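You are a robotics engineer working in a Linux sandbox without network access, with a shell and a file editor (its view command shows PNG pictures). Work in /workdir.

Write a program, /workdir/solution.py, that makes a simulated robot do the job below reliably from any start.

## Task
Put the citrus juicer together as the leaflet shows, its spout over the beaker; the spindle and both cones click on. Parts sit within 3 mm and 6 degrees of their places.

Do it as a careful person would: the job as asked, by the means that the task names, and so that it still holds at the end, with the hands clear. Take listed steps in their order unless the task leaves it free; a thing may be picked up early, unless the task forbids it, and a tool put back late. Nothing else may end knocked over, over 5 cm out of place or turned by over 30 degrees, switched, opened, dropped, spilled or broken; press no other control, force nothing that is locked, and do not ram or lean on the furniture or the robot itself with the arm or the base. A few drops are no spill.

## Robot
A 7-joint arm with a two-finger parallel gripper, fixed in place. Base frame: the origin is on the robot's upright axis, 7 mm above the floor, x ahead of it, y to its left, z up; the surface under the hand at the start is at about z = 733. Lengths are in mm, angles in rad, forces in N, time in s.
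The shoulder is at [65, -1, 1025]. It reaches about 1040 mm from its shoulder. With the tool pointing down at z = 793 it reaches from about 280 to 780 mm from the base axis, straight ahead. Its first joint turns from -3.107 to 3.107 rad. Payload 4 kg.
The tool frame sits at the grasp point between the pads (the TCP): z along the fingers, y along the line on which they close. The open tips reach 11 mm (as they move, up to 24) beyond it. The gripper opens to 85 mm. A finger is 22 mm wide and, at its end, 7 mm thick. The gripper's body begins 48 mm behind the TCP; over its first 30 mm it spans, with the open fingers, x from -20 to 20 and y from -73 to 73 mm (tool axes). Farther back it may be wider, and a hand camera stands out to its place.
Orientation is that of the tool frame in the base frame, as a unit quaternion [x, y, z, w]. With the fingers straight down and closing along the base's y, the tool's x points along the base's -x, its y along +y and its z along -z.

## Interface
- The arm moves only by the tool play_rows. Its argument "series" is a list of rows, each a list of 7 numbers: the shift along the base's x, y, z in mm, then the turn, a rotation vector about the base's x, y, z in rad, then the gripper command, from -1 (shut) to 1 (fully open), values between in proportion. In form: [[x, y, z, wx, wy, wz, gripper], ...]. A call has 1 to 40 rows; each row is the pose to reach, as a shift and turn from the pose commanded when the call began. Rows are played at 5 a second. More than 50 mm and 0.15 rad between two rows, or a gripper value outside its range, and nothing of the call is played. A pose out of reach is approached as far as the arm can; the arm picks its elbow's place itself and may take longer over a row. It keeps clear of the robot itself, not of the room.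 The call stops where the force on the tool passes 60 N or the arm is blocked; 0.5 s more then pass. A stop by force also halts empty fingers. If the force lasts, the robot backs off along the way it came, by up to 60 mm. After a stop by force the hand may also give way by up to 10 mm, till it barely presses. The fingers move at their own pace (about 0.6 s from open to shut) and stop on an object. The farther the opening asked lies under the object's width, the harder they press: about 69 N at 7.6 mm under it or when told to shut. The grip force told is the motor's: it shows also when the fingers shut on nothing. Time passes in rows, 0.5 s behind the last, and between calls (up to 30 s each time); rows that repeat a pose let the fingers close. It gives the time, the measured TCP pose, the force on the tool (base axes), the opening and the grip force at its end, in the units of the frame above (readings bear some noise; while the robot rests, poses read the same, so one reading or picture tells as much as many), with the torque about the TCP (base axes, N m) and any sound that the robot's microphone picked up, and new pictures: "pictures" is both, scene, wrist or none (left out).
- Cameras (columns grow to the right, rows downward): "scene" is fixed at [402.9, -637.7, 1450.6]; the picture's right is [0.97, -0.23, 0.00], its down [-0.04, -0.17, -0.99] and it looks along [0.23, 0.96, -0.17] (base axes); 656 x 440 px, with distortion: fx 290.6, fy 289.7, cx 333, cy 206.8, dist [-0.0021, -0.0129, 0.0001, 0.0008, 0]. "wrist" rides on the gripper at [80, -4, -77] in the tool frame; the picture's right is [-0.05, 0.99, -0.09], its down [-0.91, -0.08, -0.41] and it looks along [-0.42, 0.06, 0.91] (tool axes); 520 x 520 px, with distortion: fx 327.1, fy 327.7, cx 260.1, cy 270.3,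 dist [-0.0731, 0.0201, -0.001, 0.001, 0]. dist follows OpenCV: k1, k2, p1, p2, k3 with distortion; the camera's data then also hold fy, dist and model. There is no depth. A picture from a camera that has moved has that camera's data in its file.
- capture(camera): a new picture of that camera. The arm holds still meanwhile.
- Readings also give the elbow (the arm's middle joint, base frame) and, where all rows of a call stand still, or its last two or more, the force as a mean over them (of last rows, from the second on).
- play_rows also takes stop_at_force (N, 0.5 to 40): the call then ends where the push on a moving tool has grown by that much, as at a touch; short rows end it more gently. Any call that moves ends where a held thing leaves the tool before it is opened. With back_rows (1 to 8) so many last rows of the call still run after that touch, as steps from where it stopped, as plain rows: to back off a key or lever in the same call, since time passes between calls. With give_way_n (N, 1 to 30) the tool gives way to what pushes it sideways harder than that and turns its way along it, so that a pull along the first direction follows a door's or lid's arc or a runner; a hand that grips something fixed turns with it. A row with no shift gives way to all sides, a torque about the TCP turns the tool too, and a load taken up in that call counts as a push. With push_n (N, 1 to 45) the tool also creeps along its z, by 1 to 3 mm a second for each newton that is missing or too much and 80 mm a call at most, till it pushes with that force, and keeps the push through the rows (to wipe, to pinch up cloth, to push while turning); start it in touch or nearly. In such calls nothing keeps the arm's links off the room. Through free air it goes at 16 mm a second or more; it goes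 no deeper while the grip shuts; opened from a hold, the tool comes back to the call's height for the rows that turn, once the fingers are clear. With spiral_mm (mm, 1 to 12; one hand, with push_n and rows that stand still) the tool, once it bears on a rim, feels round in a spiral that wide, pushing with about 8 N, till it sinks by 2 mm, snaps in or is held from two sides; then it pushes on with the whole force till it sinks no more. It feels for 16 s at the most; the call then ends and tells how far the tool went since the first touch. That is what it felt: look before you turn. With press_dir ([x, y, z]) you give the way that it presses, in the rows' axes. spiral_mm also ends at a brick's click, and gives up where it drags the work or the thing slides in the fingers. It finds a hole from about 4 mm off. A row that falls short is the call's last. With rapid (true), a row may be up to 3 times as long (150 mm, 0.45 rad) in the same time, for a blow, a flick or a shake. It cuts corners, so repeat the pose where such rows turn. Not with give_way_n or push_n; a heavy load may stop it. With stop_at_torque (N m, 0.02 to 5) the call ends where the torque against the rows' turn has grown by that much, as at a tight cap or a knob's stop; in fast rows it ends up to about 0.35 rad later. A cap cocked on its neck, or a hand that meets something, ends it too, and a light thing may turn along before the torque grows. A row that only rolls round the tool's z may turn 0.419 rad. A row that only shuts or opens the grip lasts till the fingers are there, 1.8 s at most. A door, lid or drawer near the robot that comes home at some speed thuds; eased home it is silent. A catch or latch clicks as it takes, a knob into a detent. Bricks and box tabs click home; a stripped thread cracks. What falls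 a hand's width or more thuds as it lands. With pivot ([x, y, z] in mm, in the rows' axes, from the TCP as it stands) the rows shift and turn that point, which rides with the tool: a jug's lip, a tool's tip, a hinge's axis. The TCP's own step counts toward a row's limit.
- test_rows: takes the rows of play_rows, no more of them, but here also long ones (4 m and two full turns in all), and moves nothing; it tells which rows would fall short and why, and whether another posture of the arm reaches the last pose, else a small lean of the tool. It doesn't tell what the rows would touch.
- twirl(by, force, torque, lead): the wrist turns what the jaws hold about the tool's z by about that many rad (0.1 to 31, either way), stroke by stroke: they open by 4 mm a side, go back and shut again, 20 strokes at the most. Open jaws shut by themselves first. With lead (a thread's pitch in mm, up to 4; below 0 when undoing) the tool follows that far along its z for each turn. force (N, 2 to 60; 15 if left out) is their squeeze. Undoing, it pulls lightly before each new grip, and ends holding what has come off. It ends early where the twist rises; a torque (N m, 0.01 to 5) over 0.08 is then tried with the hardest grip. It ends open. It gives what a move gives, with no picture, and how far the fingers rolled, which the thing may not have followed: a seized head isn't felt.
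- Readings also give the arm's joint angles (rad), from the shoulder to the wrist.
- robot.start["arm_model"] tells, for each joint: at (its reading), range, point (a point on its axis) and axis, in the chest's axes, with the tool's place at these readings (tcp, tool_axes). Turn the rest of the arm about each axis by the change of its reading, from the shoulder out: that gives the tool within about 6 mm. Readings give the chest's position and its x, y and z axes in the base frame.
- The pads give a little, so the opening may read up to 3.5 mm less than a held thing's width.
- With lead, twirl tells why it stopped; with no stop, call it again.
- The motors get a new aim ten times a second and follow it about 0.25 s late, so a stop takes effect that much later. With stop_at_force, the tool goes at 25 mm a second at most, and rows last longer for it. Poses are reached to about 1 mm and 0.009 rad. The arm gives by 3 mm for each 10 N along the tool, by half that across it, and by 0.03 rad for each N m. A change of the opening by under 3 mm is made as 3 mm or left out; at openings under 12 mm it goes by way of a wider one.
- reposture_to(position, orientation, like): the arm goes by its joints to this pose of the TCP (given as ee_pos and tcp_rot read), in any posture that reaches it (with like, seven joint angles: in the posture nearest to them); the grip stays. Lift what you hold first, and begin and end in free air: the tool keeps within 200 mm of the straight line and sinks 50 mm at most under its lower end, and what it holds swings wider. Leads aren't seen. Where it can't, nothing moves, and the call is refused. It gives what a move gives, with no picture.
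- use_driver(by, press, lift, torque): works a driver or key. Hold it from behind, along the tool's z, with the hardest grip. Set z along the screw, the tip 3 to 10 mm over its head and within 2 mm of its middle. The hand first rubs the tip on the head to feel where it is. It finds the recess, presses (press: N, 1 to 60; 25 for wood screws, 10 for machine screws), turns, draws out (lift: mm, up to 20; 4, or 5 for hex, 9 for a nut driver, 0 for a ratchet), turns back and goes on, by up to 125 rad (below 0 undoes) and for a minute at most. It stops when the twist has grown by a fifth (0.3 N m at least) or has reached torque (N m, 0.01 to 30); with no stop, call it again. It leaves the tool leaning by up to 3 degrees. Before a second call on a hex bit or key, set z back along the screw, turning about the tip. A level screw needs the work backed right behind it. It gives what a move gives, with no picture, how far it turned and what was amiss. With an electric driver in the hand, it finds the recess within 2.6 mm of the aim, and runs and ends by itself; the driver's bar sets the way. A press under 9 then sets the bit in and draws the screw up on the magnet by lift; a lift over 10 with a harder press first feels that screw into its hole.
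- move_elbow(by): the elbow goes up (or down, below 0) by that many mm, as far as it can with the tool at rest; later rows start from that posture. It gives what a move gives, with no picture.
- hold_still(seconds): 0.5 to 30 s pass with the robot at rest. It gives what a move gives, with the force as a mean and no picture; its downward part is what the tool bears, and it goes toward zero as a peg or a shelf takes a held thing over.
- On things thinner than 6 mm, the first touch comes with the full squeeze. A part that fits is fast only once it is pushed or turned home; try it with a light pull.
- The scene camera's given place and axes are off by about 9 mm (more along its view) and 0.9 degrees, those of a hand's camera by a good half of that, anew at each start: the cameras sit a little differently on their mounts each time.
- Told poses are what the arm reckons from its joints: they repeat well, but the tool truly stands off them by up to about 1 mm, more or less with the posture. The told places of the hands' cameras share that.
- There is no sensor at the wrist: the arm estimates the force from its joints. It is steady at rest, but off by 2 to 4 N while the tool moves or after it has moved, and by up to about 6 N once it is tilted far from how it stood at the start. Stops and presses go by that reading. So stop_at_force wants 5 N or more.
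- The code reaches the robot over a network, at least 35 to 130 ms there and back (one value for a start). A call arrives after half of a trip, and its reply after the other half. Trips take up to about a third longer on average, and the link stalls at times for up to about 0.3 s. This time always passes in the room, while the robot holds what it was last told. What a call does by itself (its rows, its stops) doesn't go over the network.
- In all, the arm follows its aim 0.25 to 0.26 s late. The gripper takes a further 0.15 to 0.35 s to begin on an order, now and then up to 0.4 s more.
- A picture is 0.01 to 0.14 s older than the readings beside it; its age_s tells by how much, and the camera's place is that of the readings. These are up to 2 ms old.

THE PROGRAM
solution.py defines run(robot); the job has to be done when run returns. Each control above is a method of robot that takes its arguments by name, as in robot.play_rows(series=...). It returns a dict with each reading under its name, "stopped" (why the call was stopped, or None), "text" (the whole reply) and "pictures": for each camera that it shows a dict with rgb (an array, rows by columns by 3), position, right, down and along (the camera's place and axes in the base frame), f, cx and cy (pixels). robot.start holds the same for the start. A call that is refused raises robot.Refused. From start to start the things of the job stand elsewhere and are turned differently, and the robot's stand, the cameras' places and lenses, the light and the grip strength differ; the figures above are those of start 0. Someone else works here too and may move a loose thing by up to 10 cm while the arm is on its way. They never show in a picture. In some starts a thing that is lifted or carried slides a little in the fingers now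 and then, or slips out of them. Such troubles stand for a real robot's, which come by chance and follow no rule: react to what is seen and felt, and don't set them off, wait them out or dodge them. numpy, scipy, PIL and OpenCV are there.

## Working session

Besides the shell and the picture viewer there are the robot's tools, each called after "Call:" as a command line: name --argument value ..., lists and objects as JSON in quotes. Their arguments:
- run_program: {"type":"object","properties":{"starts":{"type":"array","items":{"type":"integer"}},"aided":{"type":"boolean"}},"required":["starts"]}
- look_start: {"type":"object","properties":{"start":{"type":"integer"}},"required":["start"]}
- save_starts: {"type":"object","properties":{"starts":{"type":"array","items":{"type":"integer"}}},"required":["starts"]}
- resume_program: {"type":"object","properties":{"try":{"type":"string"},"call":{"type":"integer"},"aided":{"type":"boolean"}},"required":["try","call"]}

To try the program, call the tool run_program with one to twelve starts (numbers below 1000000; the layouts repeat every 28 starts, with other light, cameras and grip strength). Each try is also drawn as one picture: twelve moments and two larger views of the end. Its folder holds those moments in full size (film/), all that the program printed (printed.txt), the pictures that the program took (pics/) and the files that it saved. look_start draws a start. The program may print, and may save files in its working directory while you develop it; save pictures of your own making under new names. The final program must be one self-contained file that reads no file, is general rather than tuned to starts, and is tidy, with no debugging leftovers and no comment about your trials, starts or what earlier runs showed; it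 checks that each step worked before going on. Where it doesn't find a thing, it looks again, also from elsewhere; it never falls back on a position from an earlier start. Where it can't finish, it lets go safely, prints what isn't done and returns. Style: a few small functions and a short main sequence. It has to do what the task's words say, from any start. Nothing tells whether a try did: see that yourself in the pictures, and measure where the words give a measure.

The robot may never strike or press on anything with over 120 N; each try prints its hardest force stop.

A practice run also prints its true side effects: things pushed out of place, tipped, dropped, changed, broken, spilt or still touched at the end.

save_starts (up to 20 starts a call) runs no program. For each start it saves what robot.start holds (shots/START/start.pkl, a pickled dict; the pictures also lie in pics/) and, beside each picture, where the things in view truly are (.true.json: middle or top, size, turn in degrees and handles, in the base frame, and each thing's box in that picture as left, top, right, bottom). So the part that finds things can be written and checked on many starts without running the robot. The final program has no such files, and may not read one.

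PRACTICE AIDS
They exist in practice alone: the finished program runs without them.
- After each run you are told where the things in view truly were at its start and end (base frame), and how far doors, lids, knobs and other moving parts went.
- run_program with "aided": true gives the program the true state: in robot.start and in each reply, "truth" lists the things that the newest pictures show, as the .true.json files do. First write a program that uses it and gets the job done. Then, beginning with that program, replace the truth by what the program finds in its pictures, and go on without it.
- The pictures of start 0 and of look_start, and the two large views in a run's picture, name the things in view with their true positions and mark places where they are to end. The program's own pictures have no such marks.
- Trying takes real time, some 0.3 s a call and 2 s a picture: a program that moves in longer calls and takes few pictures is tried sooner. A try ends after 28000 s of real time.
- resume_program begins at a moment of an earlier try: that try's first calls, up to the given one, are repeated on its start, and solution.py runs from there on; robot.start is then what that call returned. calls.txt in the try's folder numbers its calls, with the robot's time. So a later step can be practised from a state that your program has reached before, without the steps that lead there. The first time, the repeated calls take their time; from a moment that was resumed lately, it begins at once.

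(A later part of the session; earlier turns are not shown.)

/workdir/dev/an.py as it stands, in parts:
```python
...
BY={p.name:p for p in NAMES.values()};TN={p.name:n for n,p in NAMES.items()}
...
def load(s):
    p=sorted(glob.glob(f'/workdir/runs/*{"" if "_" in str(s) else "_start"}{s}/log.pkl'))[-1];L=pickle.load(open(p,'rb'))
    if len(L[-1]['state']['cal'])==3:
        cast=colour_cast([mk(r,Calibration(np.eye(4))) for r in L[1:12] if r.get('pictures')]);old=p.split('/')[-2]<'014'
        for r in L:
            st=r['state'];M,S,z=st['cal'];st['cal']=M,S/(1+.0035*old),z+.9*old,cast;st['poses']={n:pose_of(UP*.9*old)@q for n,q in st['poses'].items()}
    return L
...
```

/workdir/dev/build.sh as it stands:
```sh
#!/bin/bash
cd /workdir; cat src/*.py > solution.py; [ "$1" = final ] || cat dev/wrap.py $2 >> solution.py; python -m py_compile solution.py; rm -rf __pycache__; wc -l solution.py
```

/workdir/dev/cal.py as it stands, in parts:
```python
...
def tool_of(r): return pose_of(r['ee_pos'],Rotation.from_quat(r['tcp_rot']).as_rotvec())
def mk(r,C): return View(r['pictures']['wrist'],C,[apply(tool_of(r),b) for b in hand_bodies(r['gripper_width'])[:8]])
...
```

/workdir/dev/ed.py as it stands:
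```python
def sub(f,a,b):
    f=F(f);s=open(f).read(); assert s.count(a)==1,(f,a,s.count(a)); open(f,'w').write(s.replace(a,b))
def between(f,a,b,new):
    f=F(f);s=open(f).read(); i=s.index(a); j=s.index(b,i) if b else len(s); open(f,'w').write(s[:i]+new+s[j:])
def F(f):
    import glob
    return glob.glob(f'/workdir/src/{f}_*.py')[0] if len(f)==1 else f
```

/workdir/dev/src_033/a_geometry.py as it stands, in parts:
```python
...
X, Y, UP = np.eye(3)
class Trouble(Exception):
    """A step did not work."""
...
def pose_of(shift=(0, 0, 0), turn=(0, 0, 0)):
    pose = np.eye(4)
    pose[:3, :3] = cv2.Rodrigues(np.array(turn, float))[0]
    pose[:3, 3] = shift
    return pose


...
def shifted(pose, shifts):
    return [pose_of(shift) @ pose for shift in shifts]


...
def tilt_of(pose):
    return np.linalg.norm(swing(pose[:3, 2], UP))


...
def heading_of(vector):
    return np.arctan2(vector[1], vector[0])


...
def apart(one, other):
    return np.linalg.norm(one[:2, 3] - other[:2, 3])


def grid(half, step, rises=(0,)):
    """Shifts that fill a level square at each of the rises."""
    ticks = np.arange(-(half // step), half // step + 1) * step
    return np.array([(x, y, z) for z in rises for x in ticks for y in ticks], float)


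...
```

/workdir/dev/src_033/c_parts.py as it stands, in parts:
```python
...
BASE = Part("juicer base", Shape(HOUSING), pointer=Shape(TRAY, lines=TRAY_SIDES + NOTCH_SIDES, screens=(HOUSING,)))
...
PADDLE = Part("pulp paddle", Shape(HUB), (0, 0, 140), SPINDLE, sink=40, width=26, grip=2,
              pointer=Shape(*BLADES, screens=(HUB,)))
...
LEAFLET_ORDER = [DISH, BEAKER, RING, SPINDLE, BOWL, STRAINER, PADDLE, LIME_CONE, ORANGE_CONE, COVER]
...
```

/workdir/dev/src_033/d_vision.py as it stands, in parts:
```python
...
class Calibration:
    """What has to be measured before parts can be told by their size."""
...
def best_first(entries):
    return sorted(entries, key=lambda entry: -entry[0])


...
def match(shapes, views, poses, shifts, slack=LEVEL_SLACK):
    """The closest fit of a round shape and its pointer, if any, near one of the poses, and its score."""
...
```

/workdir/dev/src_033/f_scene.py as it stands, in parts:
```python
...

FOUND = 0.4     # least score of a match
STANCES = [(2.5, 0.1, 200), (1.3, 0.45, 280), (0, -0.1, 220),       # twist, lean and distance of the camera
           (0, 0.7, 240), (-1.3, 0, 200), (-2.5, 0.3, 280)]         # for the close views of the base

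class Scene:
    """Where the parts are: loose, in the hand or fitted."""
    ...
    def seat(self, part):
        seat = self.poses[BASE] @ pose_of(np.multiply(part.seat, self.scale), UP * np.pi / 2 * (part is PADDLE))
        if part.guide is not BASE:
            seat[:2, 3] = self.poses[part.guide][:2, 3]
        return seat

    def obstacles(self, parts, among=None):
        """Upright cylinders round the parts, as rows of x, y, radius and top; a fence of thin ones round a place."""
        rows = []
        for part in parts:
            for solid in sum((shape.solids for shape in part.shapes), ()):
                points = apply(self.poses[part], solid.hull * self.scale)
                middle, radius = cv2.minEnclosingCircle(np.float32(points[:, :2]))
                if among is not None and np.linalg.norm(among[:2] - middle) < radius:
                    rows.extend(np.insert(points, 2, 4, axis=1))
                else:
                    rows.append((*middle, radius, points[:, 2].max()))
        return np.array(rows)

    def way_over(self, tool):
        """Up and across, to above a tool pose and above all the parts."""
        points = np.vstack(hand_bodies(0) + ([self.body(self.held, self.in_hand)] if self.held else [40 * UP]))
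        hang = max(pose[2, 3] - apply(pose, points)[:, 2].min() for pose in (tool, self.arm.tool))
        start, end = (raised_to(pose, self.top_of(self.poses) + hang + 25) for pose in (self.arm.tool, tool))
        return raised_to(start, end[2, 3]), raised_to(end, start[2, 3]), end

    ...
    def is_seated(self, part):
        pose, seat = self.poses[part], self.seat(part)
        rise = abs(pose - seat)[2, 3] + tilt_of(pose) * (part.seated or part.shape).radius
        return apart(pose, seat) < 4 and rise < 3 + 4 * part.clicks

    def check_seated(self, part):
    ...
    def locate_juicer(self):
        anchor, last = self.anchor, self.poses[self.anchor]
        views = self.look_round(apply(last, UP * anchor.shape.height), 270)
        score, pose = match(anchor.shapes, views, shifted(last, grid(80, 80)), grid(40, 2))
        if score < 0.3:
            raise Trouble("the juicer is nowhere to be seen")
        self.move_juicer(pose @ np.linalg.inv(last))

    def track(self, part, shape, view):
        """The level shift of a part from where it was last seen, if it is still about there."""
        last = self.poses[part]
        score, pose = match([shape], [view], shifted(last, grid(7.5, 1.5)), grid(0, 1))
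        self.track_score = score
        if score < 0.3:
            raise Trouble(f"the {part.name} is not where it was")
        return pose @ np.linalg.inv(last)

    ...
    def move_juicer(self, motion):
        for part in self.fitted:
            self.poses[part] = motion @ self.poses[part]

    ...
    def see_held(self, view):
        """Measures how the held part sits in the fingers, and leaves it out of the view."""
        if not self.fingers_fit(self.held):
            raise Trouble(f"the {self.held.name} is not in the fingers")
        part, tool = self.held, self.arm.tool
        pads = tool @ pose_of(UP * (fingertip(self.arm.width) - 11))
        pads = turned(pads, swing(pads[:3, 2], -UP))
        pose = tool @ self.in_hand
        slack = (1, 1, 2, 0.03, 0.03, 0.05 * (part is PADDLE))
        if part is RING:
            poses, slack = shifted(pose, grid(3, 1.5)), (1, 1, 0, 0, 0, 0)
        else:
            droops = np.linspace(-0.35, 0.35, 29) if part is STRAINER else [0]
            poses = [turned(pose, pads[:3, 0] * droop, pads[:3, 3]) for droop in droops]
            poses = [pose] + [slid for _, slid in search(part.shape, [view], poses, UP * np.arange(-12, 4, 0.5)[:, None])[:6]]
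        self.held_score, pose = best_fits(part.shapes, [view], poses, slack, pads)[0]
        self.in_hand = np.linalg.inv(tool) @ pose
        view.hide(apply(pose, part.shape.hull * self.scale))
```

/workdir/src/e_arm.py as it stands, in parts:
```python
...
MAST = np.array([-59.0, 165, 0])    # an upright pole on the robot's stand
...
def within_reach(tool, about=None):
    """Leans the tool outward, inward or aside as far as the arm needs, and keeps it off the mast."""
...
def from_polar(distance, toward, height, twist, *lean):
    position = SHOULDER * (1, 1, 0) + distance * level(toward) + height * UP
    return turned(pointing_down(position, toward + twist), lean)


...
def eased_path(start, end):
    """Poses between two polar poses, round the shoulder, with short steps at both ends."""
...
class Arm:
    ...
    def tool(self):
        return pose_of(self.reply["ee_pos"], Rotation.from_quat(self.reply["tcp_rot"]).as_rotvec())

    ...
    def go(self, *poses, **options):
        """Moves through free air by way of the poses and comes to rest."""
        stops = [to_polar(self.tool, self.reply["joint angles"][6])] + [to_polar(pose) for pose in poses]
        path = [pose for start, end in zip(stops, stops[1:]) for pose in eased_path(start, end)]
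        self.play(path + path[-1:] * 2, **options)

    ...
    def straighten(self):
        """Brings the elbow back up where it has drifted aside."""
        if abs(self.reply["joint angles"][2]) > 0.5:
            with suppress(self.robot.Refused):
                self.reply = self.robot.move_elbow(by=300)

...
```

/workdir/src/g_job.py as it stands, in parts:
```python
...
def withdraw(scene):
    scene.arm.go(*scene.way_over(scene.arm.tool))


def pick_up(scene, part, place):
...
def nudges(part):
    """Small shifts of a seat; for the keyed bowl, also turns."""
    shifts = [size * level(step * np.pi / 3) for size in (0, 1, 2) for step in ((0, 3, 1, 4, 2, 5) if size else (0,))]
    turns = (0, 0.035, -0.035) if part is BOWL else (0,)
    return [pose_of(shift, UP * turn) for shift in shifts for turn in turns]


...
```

```bash
cd /workdir/dev && cat > t_e.py <<'E'
from an import *
from collections import defaultdict
G=defaultdict(list);R=defaultdict(list)
for p in sorted(glob.glob('/workdir/runs/0[23]*/log.pkl')):
    n=p.split('/')[-2]
    if not '027'<=n<'034': continue
    try: L=load(n)
    except Exception as e: continue
    for i,r in enumerate(L):
        st=r['state'];S=st['cal'][1]
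        if r['where'][1:4]==['set_fingers','let_go','fit']:
            q=BY[r['part']];G[q.name].append(round(float((st['poses'][q.name][2,3]-st['cal'][2])/S-q.seat[2]),1))
        if st['checked'] and 'find_on_juicer' in r['where'] and 'locate' not in r['where']:
            c=st['checked'];q=BY[r['part']];R[q.name].append(round(float(abs(c[2]-c[3])[2,3]+tilt_of(c[2])*(q.seated or q.shape).radius),1))
for q in LEAFLET_ORDER: print(q.name,q.short,len(G[q.name]),np.median(G[q.name]),sorted(G[q.name])[-7:],'| rise',np.median(R[q.name]),sorted(R[q.name])[-6:])
E
python t_e.py
```

```text
drip dish 2.2 40 0.7 [1.4, 1.4, 1.5, 1.6, 1.7, 2.0, 2.2] | rise 1.2 [1.7, 1.8, 1.9, 2.0, 2.1, 2.3]
juice beaker 2.2 38 0.3 [0.7, 0.8, 0.8, 0.9, 0.9, 1.0, 1.1] | rise 0.45 [0.7, 1.0, 1.1, 1.1, 1.3, 1.4]
seal ring 15.3 38 13.4 [13.8, 13.8, 13.9, 13.9, 13.9, 14.1, 14.5] | rise 0.8 [18.5, 20.4, 21.0, 21.4, 22.0, 25.8]
drive spindle 5 35 1.5 [2.2, 2.4, 2.4, 3.4, 3.4, 3.5, 3.5] | rise 0.5 [0.9, 0.9, 0.9, 0.9, 1.0, 1.0]
juice bowl 2.2 32 0.2 [0.5, 0.6, 0.6, 0.8, 1.2, 1.4, 2.0] | rise 0.4 [0.6, 0.6, 0.6, 0.8, 1.1, 6.8]
pulp strainer 15 29 1.1 [1.5, 1.5, 1.6, 1.8, 1.8, 1.9, 1.9] | rise 1.2 [1.5, 1.5, 1.7, 1.7, 1.8, 1.9]
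pulp paddle 2.2 29 0.2 [0.6, 0.6, 0.6, 0.7, 0.8, 1.1, 1.3] | rise 1.2 [1.9, 2.0, 2.1, 2.1, 2.1, 2.2]
lime cone 5 28 1.4 [1.9, 1.9, 2.1, 2.1, 2.2, 2.5, 2.6] | rise 1.45 [1.7, 1.7, 1.8, 1.8, 1.8, 2.1]
orange cone 5 27 1.1 [1.4, 1.4, 1.5, 1.6, 1.7, 1.7, 2.1] | rise 0.8 [0.9, 1.0, 1.1, 1.2, 1.3, 1.3]
dust cover 4 28 -0.3 [0.0, 0.1, 0.1, 0.1, 0.3, 0.6, 1.0] | rise 0.6 [1.4, 1.5, 1.5, 1.6, 1.8, 1.9]
```

```bash
cd /workdir/dev && cat > t_e.py <<'E'
from ed import *
sub('e','''        """Brings the elbow back up where it has drifted aside."""
        if abs(self.reply["joint angles"][2]) > 0.5:
''','''        """Brings the elbow back up where it has drifted far aside, or toward the mast."""
        turn, _, drift = self.reply["joint angles"][:3]
        if abs(drift) > 0.5 or turn > 1.4 and drift > 0.1:
''')
sub('g','''    scene.arm.go(*scene.way_over(scene.arm.tool))
''','''    scene.arm.go(*scene.way_over(scene.arm.tool))
    scene.arm.straighten()
''')
sub('f','''        anchor, last = self.anchor, self.poses[self.anchor]
''','''        """Looks whether the juicer has been moved; a part that is caught on top of it may hide it."""
        anchor, last = self.anchor, self.poses[self.anchor]
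''')
sub('f','''        if score < 0.3:
            raise Trouble("the juicer is nowhere to be seen")
        self.move_juicer(pose @ np.linalg.inv(last))
''','''        if score > STILL_THERE:
            self.move_juicer(pose @ np.linalg.inv(last))
''')
sub('f','''        score, pose = match([shape], [view], shifted(last, grid(7.5, 1.5)), grid(0, 1))
        self.track_score = score
        if score < 0.3:
''','''        score, pose = best_first([match([shape], [view], shifted(last, grid(half, 1.5)), grid(0, 1))
                                  for half in (1.5, 7.5)])[0]
        self.track_score = score
        if score < STILL_THERE:
''')
sub('f','''FOUND = 0.4     # least score of a match
''','''FOUND = 0.4         # least score of a match
STILL_THERE = 0.3   # the same for a part that is known to be about there
''')
sub('f','''a fence of thin ones round a place."""
        rows = []
''','''a fence of thin ones round a place."""
        rows = [(*MAST[:2], 40, np.inf)]
''')
sub('f','''        self.held_score, pose = best_fits''','''        if part is PADDLE:
            poses += [pose @ pose_of(turn=UP * spin) for spin in np.linspace(-0.2, 0.2, 8)]
        self.held_score, pose = best_fits''')
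sub('f','''        return apart(pose, seat) < 4 and rise < 3 + 4 * part.clicks
''','''        skew = abs(pose[:, 0] @ seat[:, 1]) * (part is PADDLE)
        return apart(pose, seat) < 4 and rise < 3 + 4 * part.clicks and skew < 0.08
''')
sub('g','(0, 0.035, -0.035)','(0, 0.05, -0.05)')
E
python t_e.py; cat > t_f.py <<'E'
from an import *
rows=pickle.load(open('held.pkl','rb'))
class A: pass
for n,i,r,prev in rows:
    if not (r['part']=='pulp paddle' or (n,i) in (('033_start192',115),('025_start147',178))): continue
    st=r['state'];C=Calibration(*st['cal']);v=mk(r,C);part=BY[r['part']];S=C.scale
    a=A();a.tool=tool_of(r);a.width=r['gripper_width'];sc=Scene(a);sc.calibration=C;sc.held=part;sc.in_hand=prev['in_hand'];sc.poses={BY[k]:q for k,q in prev['poses'].items()}
    sc.see_held(v)
    if part is PADDLE:
        t=[t for t in r['truth'] if t['name']==part.name][0];print(f"{(np.degrees(heading_of((a.tool@sc.in_hand)[:,0]))-t['yaw']+90)%180-90:.1f}/{sc.held_score:.2f}",end=' ')
    else:
        try: print('\n',n,sc.track(BASE,BASE.shape,v)[:3,3],sc.track_score)
        except Trouble as e: print(n,e)
E
python t_f.py
```

```text
-0.1/0.42 Traceback (most recent call last):
  File "/workdir/dev/t_f.py", line 8, in <module>
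    sc.see_held(v)
    ~~~~~~~~~~~^^^
  File "<string>", line 942, in see_held
cal.Trouble: the juice bowl is not in the fingers
```

```bash
cd /workdir/dev && sed -i "s/,('025_start147',178))/,)/" t_f.py && python t_f.py
```

```text
-0.1/0.42 0.4/0.39 0.1/0.51 0.0/0.51 -1.2/0.36 0.7/0.40 0.1/0.62 0.4/0.41 0.0/0.40 0.0/0.30 -0.9/0.52 0.2/0.43 0.0/0.58 1.4/0.40 -1.0/0.42 1.0/0.37 1.6/0.40 -0.1/0.45 -0.2/0.46 0.7/0.37 0.1/0.34 0.2/0.48 -0.9/0.58 0.2/0.46 -0.2/0.58 -0.7/0.52 1.3/0.37 
 033_start192 [0.20230556 0.07253574 0.        ] 0.4997054884727793
0.9/0.41 0.4/0.45 -0.5/0.59 0.2/0.44 -0.8/0.38 
```

```bash
cd /workdir/dev && cat > t_e.py <<'E'
from ed import *
between('e','def eased_path','def in_short_steps','''def eased_path(start, end):
    """Poses between two polar poses. The way bows toward the shoulder, since the leaflet stands at the back."""
    bow = np.sign(start[0] - end[0]) * np.array([1, -1, 0, -0.5, 0, 0, 0])

    def path(shares):
        return [within_reach(from_polar(*(start + share * (1 + bow - bow * share) * (end - start)))) for share in shares]

    rough = path(np.linspace(0, 1, 6))
    count = int(1.8 * sum(map(rows_between, rough, rough[1:]))) + 1
    return path(0.5 - 0.5 * np.cos(np.linspace(0, np.pi, count + 1)[1:]))


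''')
E
python t_e.py; ./build.sh dev; cat audit.py; cat plan.py; rm held.pkl
```

```text
1294 solution.py
"""least distance of hand and held part to the true leaflet along the logged paths"""
from an import *
def leaflet_gap(t,P):
    u=level(np.radians(t['yaw']));n=np.cross(UP,u);c=np.array(t['centre']);n*=np.sign(n@(c-SHOULDER));z0=t['foot_top_z'][0]
    a=abs((P-c)@u)-210;d=(P-c)@n+96;h=P[...,2]-z0
    s=np.clip(d*.5+h*.866,0,306);return np.hypot(np.maximum(a,0),np.hypot(d-.5*s,h-.866*s)).min()
if __name__=='__main__':
  for p in sorted(glob.glob(f'/workdir/runs/{sys.argv[1]}*/log.pkl')):
    L=pickle.load(open(p,'rb'));t=next((t for r in L for t in r.get('truth') or [] if t['name']=='juicer leaflet'),0);out=[]
    if not t: continue
    for i in range(1,len(L)):
        r,q=L[i],L[i-1]
        if 'series' not in r['kw']: continue
        T=tool_of(q);st=q.get('state') or {};pts=np.vstack(hand_bodies(r['gripper_width'])+[np.array([(45*np.cos(a),45*np.sin(a),-z) for a in all_round(8) for z in(180,240,310)])])
        if st.get('held'): pts=np.vstack([pts,apply(st['in_hand'],np.vstack([s.hull for s in BY[st['held']].shapes])*st['cal'][1])])
        g=min(leaflet_gap(t,apply(pose_of(w[:3])@turned(T,w[3:6]),pts)) for w in r['kw']['series'])
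        if g<25: out.append(f"{g:.0f}@{i} {r['part'][-6:]} {[w for w in r['where'] if w not in('play','go','look','look_down','<listcomp>')][0]}")
    print(p.split('/')[-2],out[:7])
from cal import *
TT=pickle.load(open('T.pkl','rb'))
class R: start=pickle.load(open('../shots/0/start.pkl','rb'))
for s in map(int,sys.argv[1:]):
    T=TT[s];S=T['juicer base']['size'][1]/195;sc=Scene(Arm(R));sc.calibration.scale=S;sc.calibration.table=T['juicer base']['foot_top_z'][0]
    if any(n not in T for n in NAMES): continue
    sc.poses={p:true_pose(T[n],S) for n,p in NAMES.items()};sc.homes={p:sc.poses[p] for p in LEAFLET_ORDER};t0=time.time();o=[]
    for p in LEAFLET_ORDER:
        c,g=best_grip(sc,p,sc.poses[p],sc.seat(p))
        o.append(f'{c:3.0f} {np.arcsin(g[2,0]):4.1f}'+(f' >{best_stopover(sc,p)[0]:.0f}' if c>50 and p is BOWL else ''))
        sc.poses[p]=sc.seat(p);sc.fitted.append(p)
    print(f'{s:2}',round(distance_out(sc.poses[BASE][:3,3])),' |'.join(o),round(time.time()-t0),flush=True)
```

Call:
run_program --starts '[186,178,190,200,202,205,211,212]' --aided true

```text
start 186: the program ran to its end; ended at 946 s after 262 calls; force stops 0; side effects: none; picture: runs/038_start186/film.png
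truly, at the start (base frame, mm): juicer base middle [246.0, 563.0, 807.0], turned 153.0 degrees; drip dish middle [156.0, 321.0, 753.0], turned 121.0 degrees; juice beaker middle [424.0, 348.0, 780.0], turned 67.0 degrees; seal ring middle [254.0, 298.0, 749.0], turned 1.0 degrees; spouted juice bowl middle [592.0, 604.0, 775.0], turned 42.0 degrees; pulp strainer middle [-84.0, 372.0, 758.0], turned 169.0 degrees; pulp paddle middle [560.0, 340.0, 752.0], turned -86.0 degrees; dust cover middle [-10.0, 570.0, 791.0], turned -114.0 degrees; drive spindle middle [579.0, 463.0, 793.0], turned 41.0 degrees; small lime cone middle [217.0, 383.0, 767.0], turned -119.0 degrees; large orange cone middle [424.0, 441.0, 774.0], turned -133.0 degrees
truly, at the end (base frame, mm): juicer base middle [246.0, 563.0, 807.0], turned 153.0 degrees; drip dish middle [276.0, 622.0, 760.0], turned 97.0 degrees; juice beaker middle [276.0, 623.0, 792.0], turned 99.0 degrees; spouted juice bowl middle [235.0, 542.0, 881.0], turned 151.0 degrees; pulp strainer middle [227.0, 528.0, 903.0], turned 103.0 degrees; pulp paddle middle [228.0, 527.0, 903.0], turned -25.0 degrees; dust cover middle [228.0, 529.0, 956.0], turned -141.0 degrees; large orange cone middle [228.0, 527.0, 942.0], turned -112.0 degrees; juicer leaflet middle [247.0, 820.0, 877.0], turned 2.0 degrees
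truly, parts that move: pizza box inner wall turns from 90 (shut) to 0 (open) degrees: 0 at the start, 0 to 0 on the way, 0 at the end; pizza box wall top turns from 90 (shut) to 0 (open) degrees: -0 at the start, -0 to -0 on the way, -0 at the end; pizza box left front ear turns from 90 (shut) to 0 (open) degrees: -0 at the start, -0 to -0 on the way, -0 at the end; pizza box front wall turns from 90 (shut) to 0 (open) degrees: -0 at the start, -0 to -0 on the way, -0 at the end; pizza box right front ear turns from 90 (shut) to 0 (open) degrees: -0 at the start, -0 to -0 on the way, -0 at the end
The juicer is put together.
calls 263 real 1866 cpu 398

start 178: the program ran to its end; ended at 956 s after 260 calls; force stops 0; side effects: none; picture: runs/038_start178/film.png
truly, at the start (base frame, mm): juicer base middle [499.0, -258.0, 788.0], turned -80.0 degrees; drip dish middle [527.0, -129.0, 738.0], turned 143.0 degrees; juice beaker middle [535.0, -396.0, 763.0], turned -18.0 degrees; seal ring middle [318.0, -188.0, 735.0], turned -123.0 degrees; spouted juice bowl middle [730.0, -550.0, 759.0], turned 62.0 degrees; pulp strainer middle [313.0, -5.0, 743.0], turned -69.0 degrees; pulp paddle middle [493.0, -539.0, 737.0], turned -149.0 degrees; dust cover middle [491.0, -11.0, 773.0], turned 59.0 degrees; drive spindle middle [431.0, -421.0, 775.0], turned 27.0 degrees; small lime cone middle [293.0, -585.0, 751.0], turned -74.0 degrees; large orange cone middle [327.0, -450.0, 758.0], turned -87.0 degrees; juicer leaflet middle [745.0, -163.0, 863.0], turned -90.0 degrees; spindle block middle [431.0, -421.0, 744.0], turned -92.0 degrees
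truly, at the end (base frame, mm): juicer base middle [499.0, -258.0, 788.0], turned -80.0 degrees; drip dish middle [439.0, -269.0, 745.0], turned -106.0 degrees; juice beaker middle [439.0, -269.0, 774.0], turned 23.0 degrees; spouted juice bowl middle [522.0, -254.0, 858.0], turned -79.0 degrees; pulp strainer middle [536.0, -252.0, 878.0], turned 133.0 degrees; pulp paddle middle [536.0, -251.0, 878.0], turned -80.0 degrees; dust cover middle [535.0, -253.0, 927.0], turned 30.0 degrees; large orange cone middle [536.0, -251.0, 914.0], turned -56.0 degrees; juicer leaflet middle [745.0, -163.0, 863.0], turned -90.0 degrees; spindle block middle [431.0, -421.0, 744.0], turned -92.0 degrees
truly, parts that move: pizza box right side turns from 90 (shut) to 0 (open) degrees: 0 at the start, 0 to 0 on the way, 0 at the end; pizza box back wall turns from 90 (shut) to 0 (open) degrees: -0 at the start, -0 to -0 on the way, -0 at the end; pizza box left back ear turns from 90 (shut) to 0 (open) degrees: 0 at the start, 0 to 0 on the way, 0 at the end; pizza box lid turns from 90 (shut) to 0 (open) degrees: 0 at the start, 0 to 0 on the way, 0 at the end; pizza box left lid wing turns from 90 (shut) to 0 (open) degrees: 0 at the start, 0 to 0 on the way, 0 at the end; pizza box right front ear turns from 90 (shut) to 0 (open) degrees: -0 at the start, -0 to -0 on the way, -0 at the end; pizza box inner wall turns from 90 (shut) to 0 (open) degrees: 0 at the start, 0 to 0 on the way, 0 at the end; pizza box wall top turns from 90 (shut) to 0 (open) degrees: -0 at the start, -0 to -0 on the way, -0 at the end
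The juicer is put together.
calls 261 real 1844 cpu 397

start 190: the program ran to its end; ended at 1293 s after 346 calls; force stops 0; side effects: none; picture: runs/038_start190/film.png
truly, at the start (base frame, mm): juicer base middle [615.0, 318.0, 802.0], turned -92.0 degrees; drip dish middle [447.0, 211.0, 754.0], turned -80.0 degrees; juice beaker middle [444.0, 371.0, 778.0], turned 117.0 degrees; seal ring middle [740.0, 137.0, 751.0], turned -147.0 degrees; spouted juice bowl middle [739.0, -7.0, 774.0], turned 34.0 degrees; pulp strainer middle [525.0, 590.0, 759.0], turned 25.0 degrees; pulp paddle middle [479.0, 104.0, 753.0], turned 135.0 degrees; dust cover middle [732.0, 520.0, 787.0], turned 29.0 degrees; drive spindle middle [580.0, 55.0, 789.0], turned -132.0 degrees; small lime cone middle [779.0, 288.0, 767.0], turned -31.0 degrees; large orange cone middle [594.0, 186.0, 773.0], turned -1.0 degrees
truly, at the end (base frame, mm): juicer base middle [616.0, 318.0, 802.0], turned -92.0 degrees; drip dish middle [559.0, 320.0, 761.0], turned -31.0 degrees; juice beaker middle [559.0, 320.0, 788.0], turned 86.0 degrees; spouted juice bowl middle [637.0, 318.0, 867.0], turned -93.0 degrees; pulp strainer middle [650.0, 317.0, 886.0], turned 56.0 degrees; pulp paddle middle [651.0, 317.0, 886.0], turned -92.0 degrees; dust cover middle [651.0, 318.0, 933.0], turned 18.0 degrees; large orange cone middle [651.0, 317.0, 920.0], turned 16.0 degrees; juicer leaflet middle [959.0, 308.0, 879.0], turned -92.0 degrees; spindle block middle [579.0, 48.0, 760.0], turned -96.0 degrees
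truly, parts that move: pizza box inner wall turns from 90 (shut) to 0 (open) degrees: 0 at the start, 0 to 0 on the way, 0 at the end; pizza box left front ear turns from 90 (shut) to 0 (open) degrees: -0 at the start, -0 to -0 on the way, -0 at the end; pizza box wall top turns from 90 (shut) to 0 (open) degrees: -0 at the start, -0 to -0 on the way, -0 at the end; pizza box front wall turns from 90 (shut) to 0 (open) degrees: -0 at the start, -0 to -0 on the way, -0 at the end; pizza box left side turns from 90 (shut) to 0 (open) degrees: 0 at the start, 0 to 0 on the way, 0 at the end; pizza box right front ear turns from 90 (shut) to 0 (open) degrees: -0 at the start, -0 to -0 on the way, -0 at the end
Fitting the pulp strainer: stopped in row 7: the held thing left the tool; the commanded pose is now the measured one
Fitting the pulp paddle: the pulp paddle is not in its seat
Fitting the orange cone: the orange cone is not where it was
Fitting the orange cone: the hand met something above the orange cone
The juicer is put together.
calls 347 real 2373 cpu 613

start 200: the program ran to its end; ended at 1001 s after 251 calls; force stops 0; side effects: none; picture: runs/038_start200/film.png
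truly, at the start (base frame, mm): juicer base middle [468.0, -236.0, 804.0], turned 44.0 degrees; drip dish middle [293.0, -226.0, 753.0], turned 18.0 degrees; juice beaker middle [444.0, -633.0, 778.0], turned 24.0 degrees; seal ring middle [641.0, -426.0, 750.0], turned 127.0 degrees; spouted juice bowl middle [631.0, -25.0, 774.0], turned 67.0 degrees; pulp strainer middle [369.0, 24.0, 758.0], turned -134.0 degrees; pulp paddle middle [454.0, -501.0, 752.0], turned 9.0 degrees; dust cover middle [591.0, -614.0, 788.0], turned -18.0 degrees; drive spindle middle [404.0, -430.0, 790.0], turned 9.0 degrees; small lime cone middle [662.0, -237.0, 766.0], turned -19.0 degrees; large orange cone middle [548.0, -470.0, 773.0], turned 36.0 degrees; spindle block middle [404.0, -430.0, 759.0], turned -118.0 degrees
truly, at the end (base frame, mm): juicer base middle [468.0, -236.0, 804.0], turned 44.0 degrees; drip dish middle [511.0, -281.0, 760.0], turned 20.0 degrees; juice beaker middle [512.0, -281.0, 789.0], turned -162.0 degrees; spouted juice bowl middle [453.0, -220.0, 873.0], turned 47.0 degrees; pulp strainer middle [443.0, -210.0, 893.0], turned -167.0 degrees; pulp paddle middle [443.0, -209.0, 893.0], turned 47.0 degrees; dust cover middle [443.0, -211.0, 942.0], turned 0.0 degrees; large orange cone middle [442.0, -209.0, 929.0], turned 43.0 degrees; spindle block middle [404.0, -430.0, 759.0], turned -118.0 degrees
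truly, parts that move: pizza box right front ear turns from 90 (shut) to 0 (open) degrees: -0 at the start, -0 to -0 on the way, -0 at the end; pizza box inner wall turns from 90 (shut) to 0 (open) degrees: 0 at the start, 0 to 0 on the way, 0 at the end; pizza box right side turns from 90 (shut) to 0 (open) degrees: 0 at the start, 0 to 0 on the way, 0 at the end; pizza box left lid wing turns from 90 (shut) to 0 (open) degrees: 0 at the start, 0 to 0 on the way, 0 at the end; pizza box lid turns from 90 (shut) to 0 (open) degrees: 0 at the start, 0 to 0 on the way, 0 at the end; pizza box left back ear turns from 90 (shut) to 0 (open) degrees: 0 at the start, 0 to 0 on the way, 0 at the end; pizza box back wall turns from 90 (shut) to 0 (open) degrees: -0 at the start, -0 to -0 on the way, -0 at the end; pizza box lid flap turns from 90 (shut) to 0 (open) degrees: 0 at the start, 0 to 0 on the way, 0 at the end
Fitting the seal ring: stopped in row 7: the held thing left the tool; the commanded pose is now the measured one
Fitting the pulp strainer: the pulp strainer is not where it was
The juicer is put together.
calls 252 real 1866 cpu 427

start 202: the program ran to its end; ended at 1027 s after 266 calls; force stops 0; side effects: none; picture: runs/038_start202/film.png
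truly, at the start (base frame, mm): juicer base middle [133.0, 539.0, 805.0], turned 147.0 degrees; drip dish middle [275.0, 666.0, 753.0], turned -116.0 degrees; juice beaker middle [313.0, 420.0, 779.0], turned 75.0 degrees; seal ring middle [186.0, 299.0, 749.0], turned 6.0 degrees; spouted juice bowl middle [520.0, 517.0, 775.0], turned 73.0 degrees; pulp strainer middle [-101.0, 580.0, 758.0], turned 121.0 degrees; pulp paddle middle [544.0, 362.0, 752.0], turned 152.0 degrees; dust cover middle [31.0, 716.0, 789.0], turned 53.0 degrees; drive spindle middle [307.0, 499.0, 792.0], turned 11.0 degrees; small lime cone middle [46.0, 381.0, 766.0], turned -36.0 degrees; large orange cone middle [390.0, 314.0, 774.0], turned 131.0 degrees; feeding flower middle [586.0, 159.0, 761.0], turned 165.0 degrees; hanging eye nut middle [649.0, 344.0, 765.0], turned 109.0 degrees; feeding flower middle [635.0, 146.0, 761.0], turned 165.0 degrees; flower block middle [660.0, 139.0, 751.0], turned -15.0 degrees; feeding flower middle [684.0, 132.0, 761.0], turned 165.0 degrees
truly, at the end (base frame, mm): juicer base middle [134.0, 539.0, 805.0], turned 147.0 degrees; drip dish middle [168.0, 592.0, 760.0], turned -60.0 degrees; juice beaker middle [168.0, 592.0, 790.0], turned 82.0 degrees; spouted juice bowl middle [121.0, 519.0, 878.0], turned 146.0 degrees; pulp strainer middle [113.0, 506.0, 899.0], turned 97.0 degrees; pulp paddle middle [112.0, 507.0, 899.0], turned 144.0 degrees; dust cover middle [113.0, 506.0, 950.0], turned 50.0 degrees; large orange cone middle [112.0, 506.0, 937.0], turned 178.0 degrees; spindle block middle [307.0, 498.0, 759.0], turned 0.0 degrees
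truly, parts that move: pizza box inner wall turns from 90 (shut) to 0 (open) degrees: 0 at the start, 0 to 0 on the way, 0 at the end; pizza box left front ear turns from 90 (shut) to 0 (open) degrees: -0 at the start, -0 to -0 on the way, -0 at the end; pizza box wall top turns from 90 (shut) to 0 (open) degrees: -0 at the start, -0 to -0 on the way, -0 at the end; pizza box front wall turns from 90 (shut) to 0 (open) degrees: -0 at the start, -0 to -0 on the way, -0 at the end; pizza box right front ear turns from 90 (shut) to 0 (open) degrees: -0 at the start, -0 to -0 on the way, -0 at the end
Fitting the dust cover: stopped in row 5: the held thing left the tool; the commanded pose is now the measured one
The juicer is put together.
calls 267 real 2074 cpu 554

start 205: the program ran to its end; ended at 992 s after 266 calls; force stops 0; side effects: none; picture: runs/038_start205/film.png
truly, at the start (base frame, mm): juicer base middle [375.0, 563.0, 806.0], turned -52.0 degrees; drip dish middle [168.0, 404.0, 757.0], turned 139.0 degrees; juice beaker middle [259.0, 439.0, 782.0], turned -139.0 degrees; seal ring middle [252.0, 337.0, 754.0], turned -71.0 degrees; spouted juice bowl middle [246.0, 695.0, 778.0], turned 66.0 degrees; pulp strainer middle [52.0, 609.0, 762.0], turned -173.0 degrees; pulp paddle middle [322.0, 301.0, 756.0], turned 173.0 degrees; dust cover middle [487.0, 165.0, 792.0], turned -123.0 degrees; drive spindle middle [584.0, 242.0, 794.0], turned 76.0 degrees; small lime cone middle [531.0, 482.0, 770.0], turned -100.0 degrees; large orange cone middle [687.0, 361.0, 777.0], turned -58.0 degrees
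truly, at the end (base frame, mm): juicer base middle [375.0, 563.0, 806.0], turned -52.0 degrees; drip dish middle [328.0, 527.0, 764.0], turned -163.0 degrees; juice beaker middle [328.0, 527.0, 793.0], turned -161.0 degrees; spouted juice bowl middle [393.0, 577.0, 875.0], turned -52.0 degrees; pulp strainer middle [404.0, 585.0, 894.0], turned 127.0 degrees; pulp paddle middle [404.0, 586.0, 894.0], turned -53.0 degrees; dust cover middle [403.0, 585.0, 943.0], turned -84.0 degrees; large orange cone middle [404.0, 585.0, 930.0], turned -30.0 degrees; juicer leaflet middle [593.0, 667.0, 882.0], turned -55.0 degrees
truly, parts that move: pizza box inner wall turns from 90 (shut) to 0 (open) degrees: 0 at the start, 0 to 0 on the way, 0 at the end; pizza box wall top turns from 90 (shut) to 0 (open) degrees: -0 at the start, -0 to -0 on the way, -0 at the end; pizza box right front ear turns from 90 (shut) to 0 (open) degrees: -0 at the start, -0 to -0 on the way, -0 at the end; pizza box front wall turns from 90 (shut) to 0 (open) degrees: -0 at the start, -0 to -0 on the way, -0 at the end; pizza box left front ear turns from 90 (shut) to 0 (open) degrees: -0 at the start, -0 to -0 on the way, -0 at the end
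Fitting the dust cover: the dust cover is not in its seat
The juicer is put together.
calls 267 real 1920 cpu 418

start 211: the program ran to its end; ended at 936 s after 256 calls; force stops 0; side effects: none; picture: runs/038_start211/film.png
truly, at the start (base frame, mm): juicer base middle [242.0, 541.0, 804.0], turned 23.0 degrees; drip dish middle [319.0, 395.0, 750.0], turned 119.0 degrees; juice beaker middle [198.0, 367.0, 777.0], turned 81.0 degrees; seal ring middle [66.0, 287.0, 747.0], turned -118.0 degrees; spouted juice bowl middle [438.0, 649.0, 772.0], turned -98.0 degrees; pulp strainer middle [-18.0, 386.0, 755.0], turned 167.0 degrees; pulp paddle middle [491.0, 407.0, 749.0], turned -157.0 degrees; dust cover middle [14.0, 569.0, 788.0], turned 15.0 degrees; drive spindle middle [460.0, 483.0, 790.0], turned 126.0 degrees; small lime cone middle [570.0, 495.0, 764.0], turned -9.0 degrees; large orange cone middle [367.0, 499.0, 771.0], turned 19.0 degrees; pizza box inner wall middle [-271.0, 381.0, 743.0], turned to 0.0 degrees (shut 90.0, open 0.0)
truly, at the end (base frame, mm): juicer base middle [243.0, 542.0, 804.0], turned 23.0 degrees; drip dish middle [269.0, 482.0, 757.0], turned 142.0 degrees; juice beaker middle [269.0, 483.0, 789.0], turned 114.0 degrees; spouted juice bowl middle [234.0, 564.0, 878.0], turned 24.0 degrees; pulp strainer middle [229.0, 578.0, 900.0], turned 141.0 degrees; pulp paddle middle [227.0, 579.0, 900.0], turned -157.0 degrees; dust cover middle [229.0, 579.0, 953.0], turned -2.0 degrees; large orange cone middle [227.0, 579.0, 938.0], turned 63.0 degrees; spindle block middle [460.0, 483.0, 756.0], turned 46.0 degrees; juicer leaflet middle [166.0, 849.0, 874.0], turned 8.0 degrees
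truly, parts that move: pizza box inner wall turns from 90 (shut) to 0 (open) degrees: 0 at the start, 0 to 0 on the way, 0 at the end; pizza box left front ear turns from 90 (shut) to 0 (open) degrees: -0 at the start, -0 to -0 on the way, -0 at the end; pizza box wall top turns from 90 (shut) to 0 (open) degrees: -0 at the start, -0 to -0 on the way, -0 at the end; pizza box front wall turns from 90 (shut) to 0 (open) degrees: -0 at the start, -0 to -0 on the way, -0 at the end; pizza box right front ear turns from 90 (shut) to 0 (open) degrees: -0 at the start, -0 to -0 on the way, -0 at the end
The juicer is put together.
calls 257 real 1872 cpu 403

start 212: the program ran to its end; ended at 963 s after 255 calls; force stops 0; side effects: none; picture: runs/038_start212/film.png
truly, at the start (base frame, mm): juicer base middle [346.0, -447.0, 797.0], turned -115.0 degrees; drip dish middle [186.0, -332.0, 747.0], turned 105.0 degrees; juice beaker middle [222.0, -541.0, 772.0], turned 106.0 degrees; seal ring middle [438.0, -388.0, 744.0], turned -104.0 degrees; spouted juice bowl middle [201.0, -796.0, 768.0], turned 13.0 degrees; pulp strainer middle [428.0, -182.0, 752.0], turned -54.0 degrees; pulp paddle middle [189.0, -683.0, 746.0], turned 27.0 degrees; dust cover middle [620.0, -242.0, 782.0], turned -133.0 degrees; drive spindle middle [26.0, -480.0, 784.0], turned 88.0 degrees; small lime cone middle [350.0, -610.0, 760.0], turned 160.0 degrees; large orange cone middle [428.0, -575.0, 767.0], turned -117.0 degrees; spindle block middle [26.0, -480.0, 753.0], turned -144.0 degrees; feeding flower middle [-63.0, -696.0, 754.0], turned 49.0 degrees; feeding flower middle [-93.0, -731.0, 754.0], turned 49.0 degrees
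truly, at the end (base frame, mm): juicer base middle [346.0, -447.0, 797.0], turned -115.0 degrees; drip dish middle [292.0, -422.0, 754.0], turned 78.0 degrees; juice beaker middle [292.0, -423.0, 783.0], turned 141.0 degrees; spouted juice bowl middle [367.0, -457.0, 866.0], turned -115.0 degrees; pulp strainer middle [380.0, -463.0, 886.0], turned -81.0 degrees; pulp paddle middle [380.0, -464.0, 886.0], turned 63.0 degrees; dust cover middle [380.0, -464.0, 936.0], turned -168.0 degrees; large orange cone middle [380.0, -463.0, 922.0], turned -153.0 degrees; juicer leaflet middle [552.0, -664.0, 872.0], turned -132.0 degrees
truly, parts that move: pizza box inner wall turns from 90 (shut) to 0 (open) degrees: 0 at the start, 0 to 0 on the way, 0 at the end; pizza box right front ear turns from 90 (shut) to 0 (open) degrees: -0 at the start, -0 to -0 on the way, -0 at the end; pizza box wall top turns from 90 (shut) to 0 (open) degrees: -0 at the start, -0 to -0 on the way, -0 at the end; pizza box front wall turns from 90 (shut) to 0 (open) degrees: -0 at the start, -0 to -0 on the way, -0 at the end; pizza box left side turns from 90 (shut) to 0 (open) degrees: 0 at the start, 0 to 0 on the way, 0 at the end; pizza box left front ear turns from 90 (shut) to 0 (open) degrees: -0 at the start, -0 to -0 on the way, -0 at the end; pizza box left back ear turns from 90 (shut) to 0 (open) degrees: 0 at the start, 0 to 0 on the way, 0 at the end
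The juicer is put together.
calls 256 real 1893 cpu 413
```

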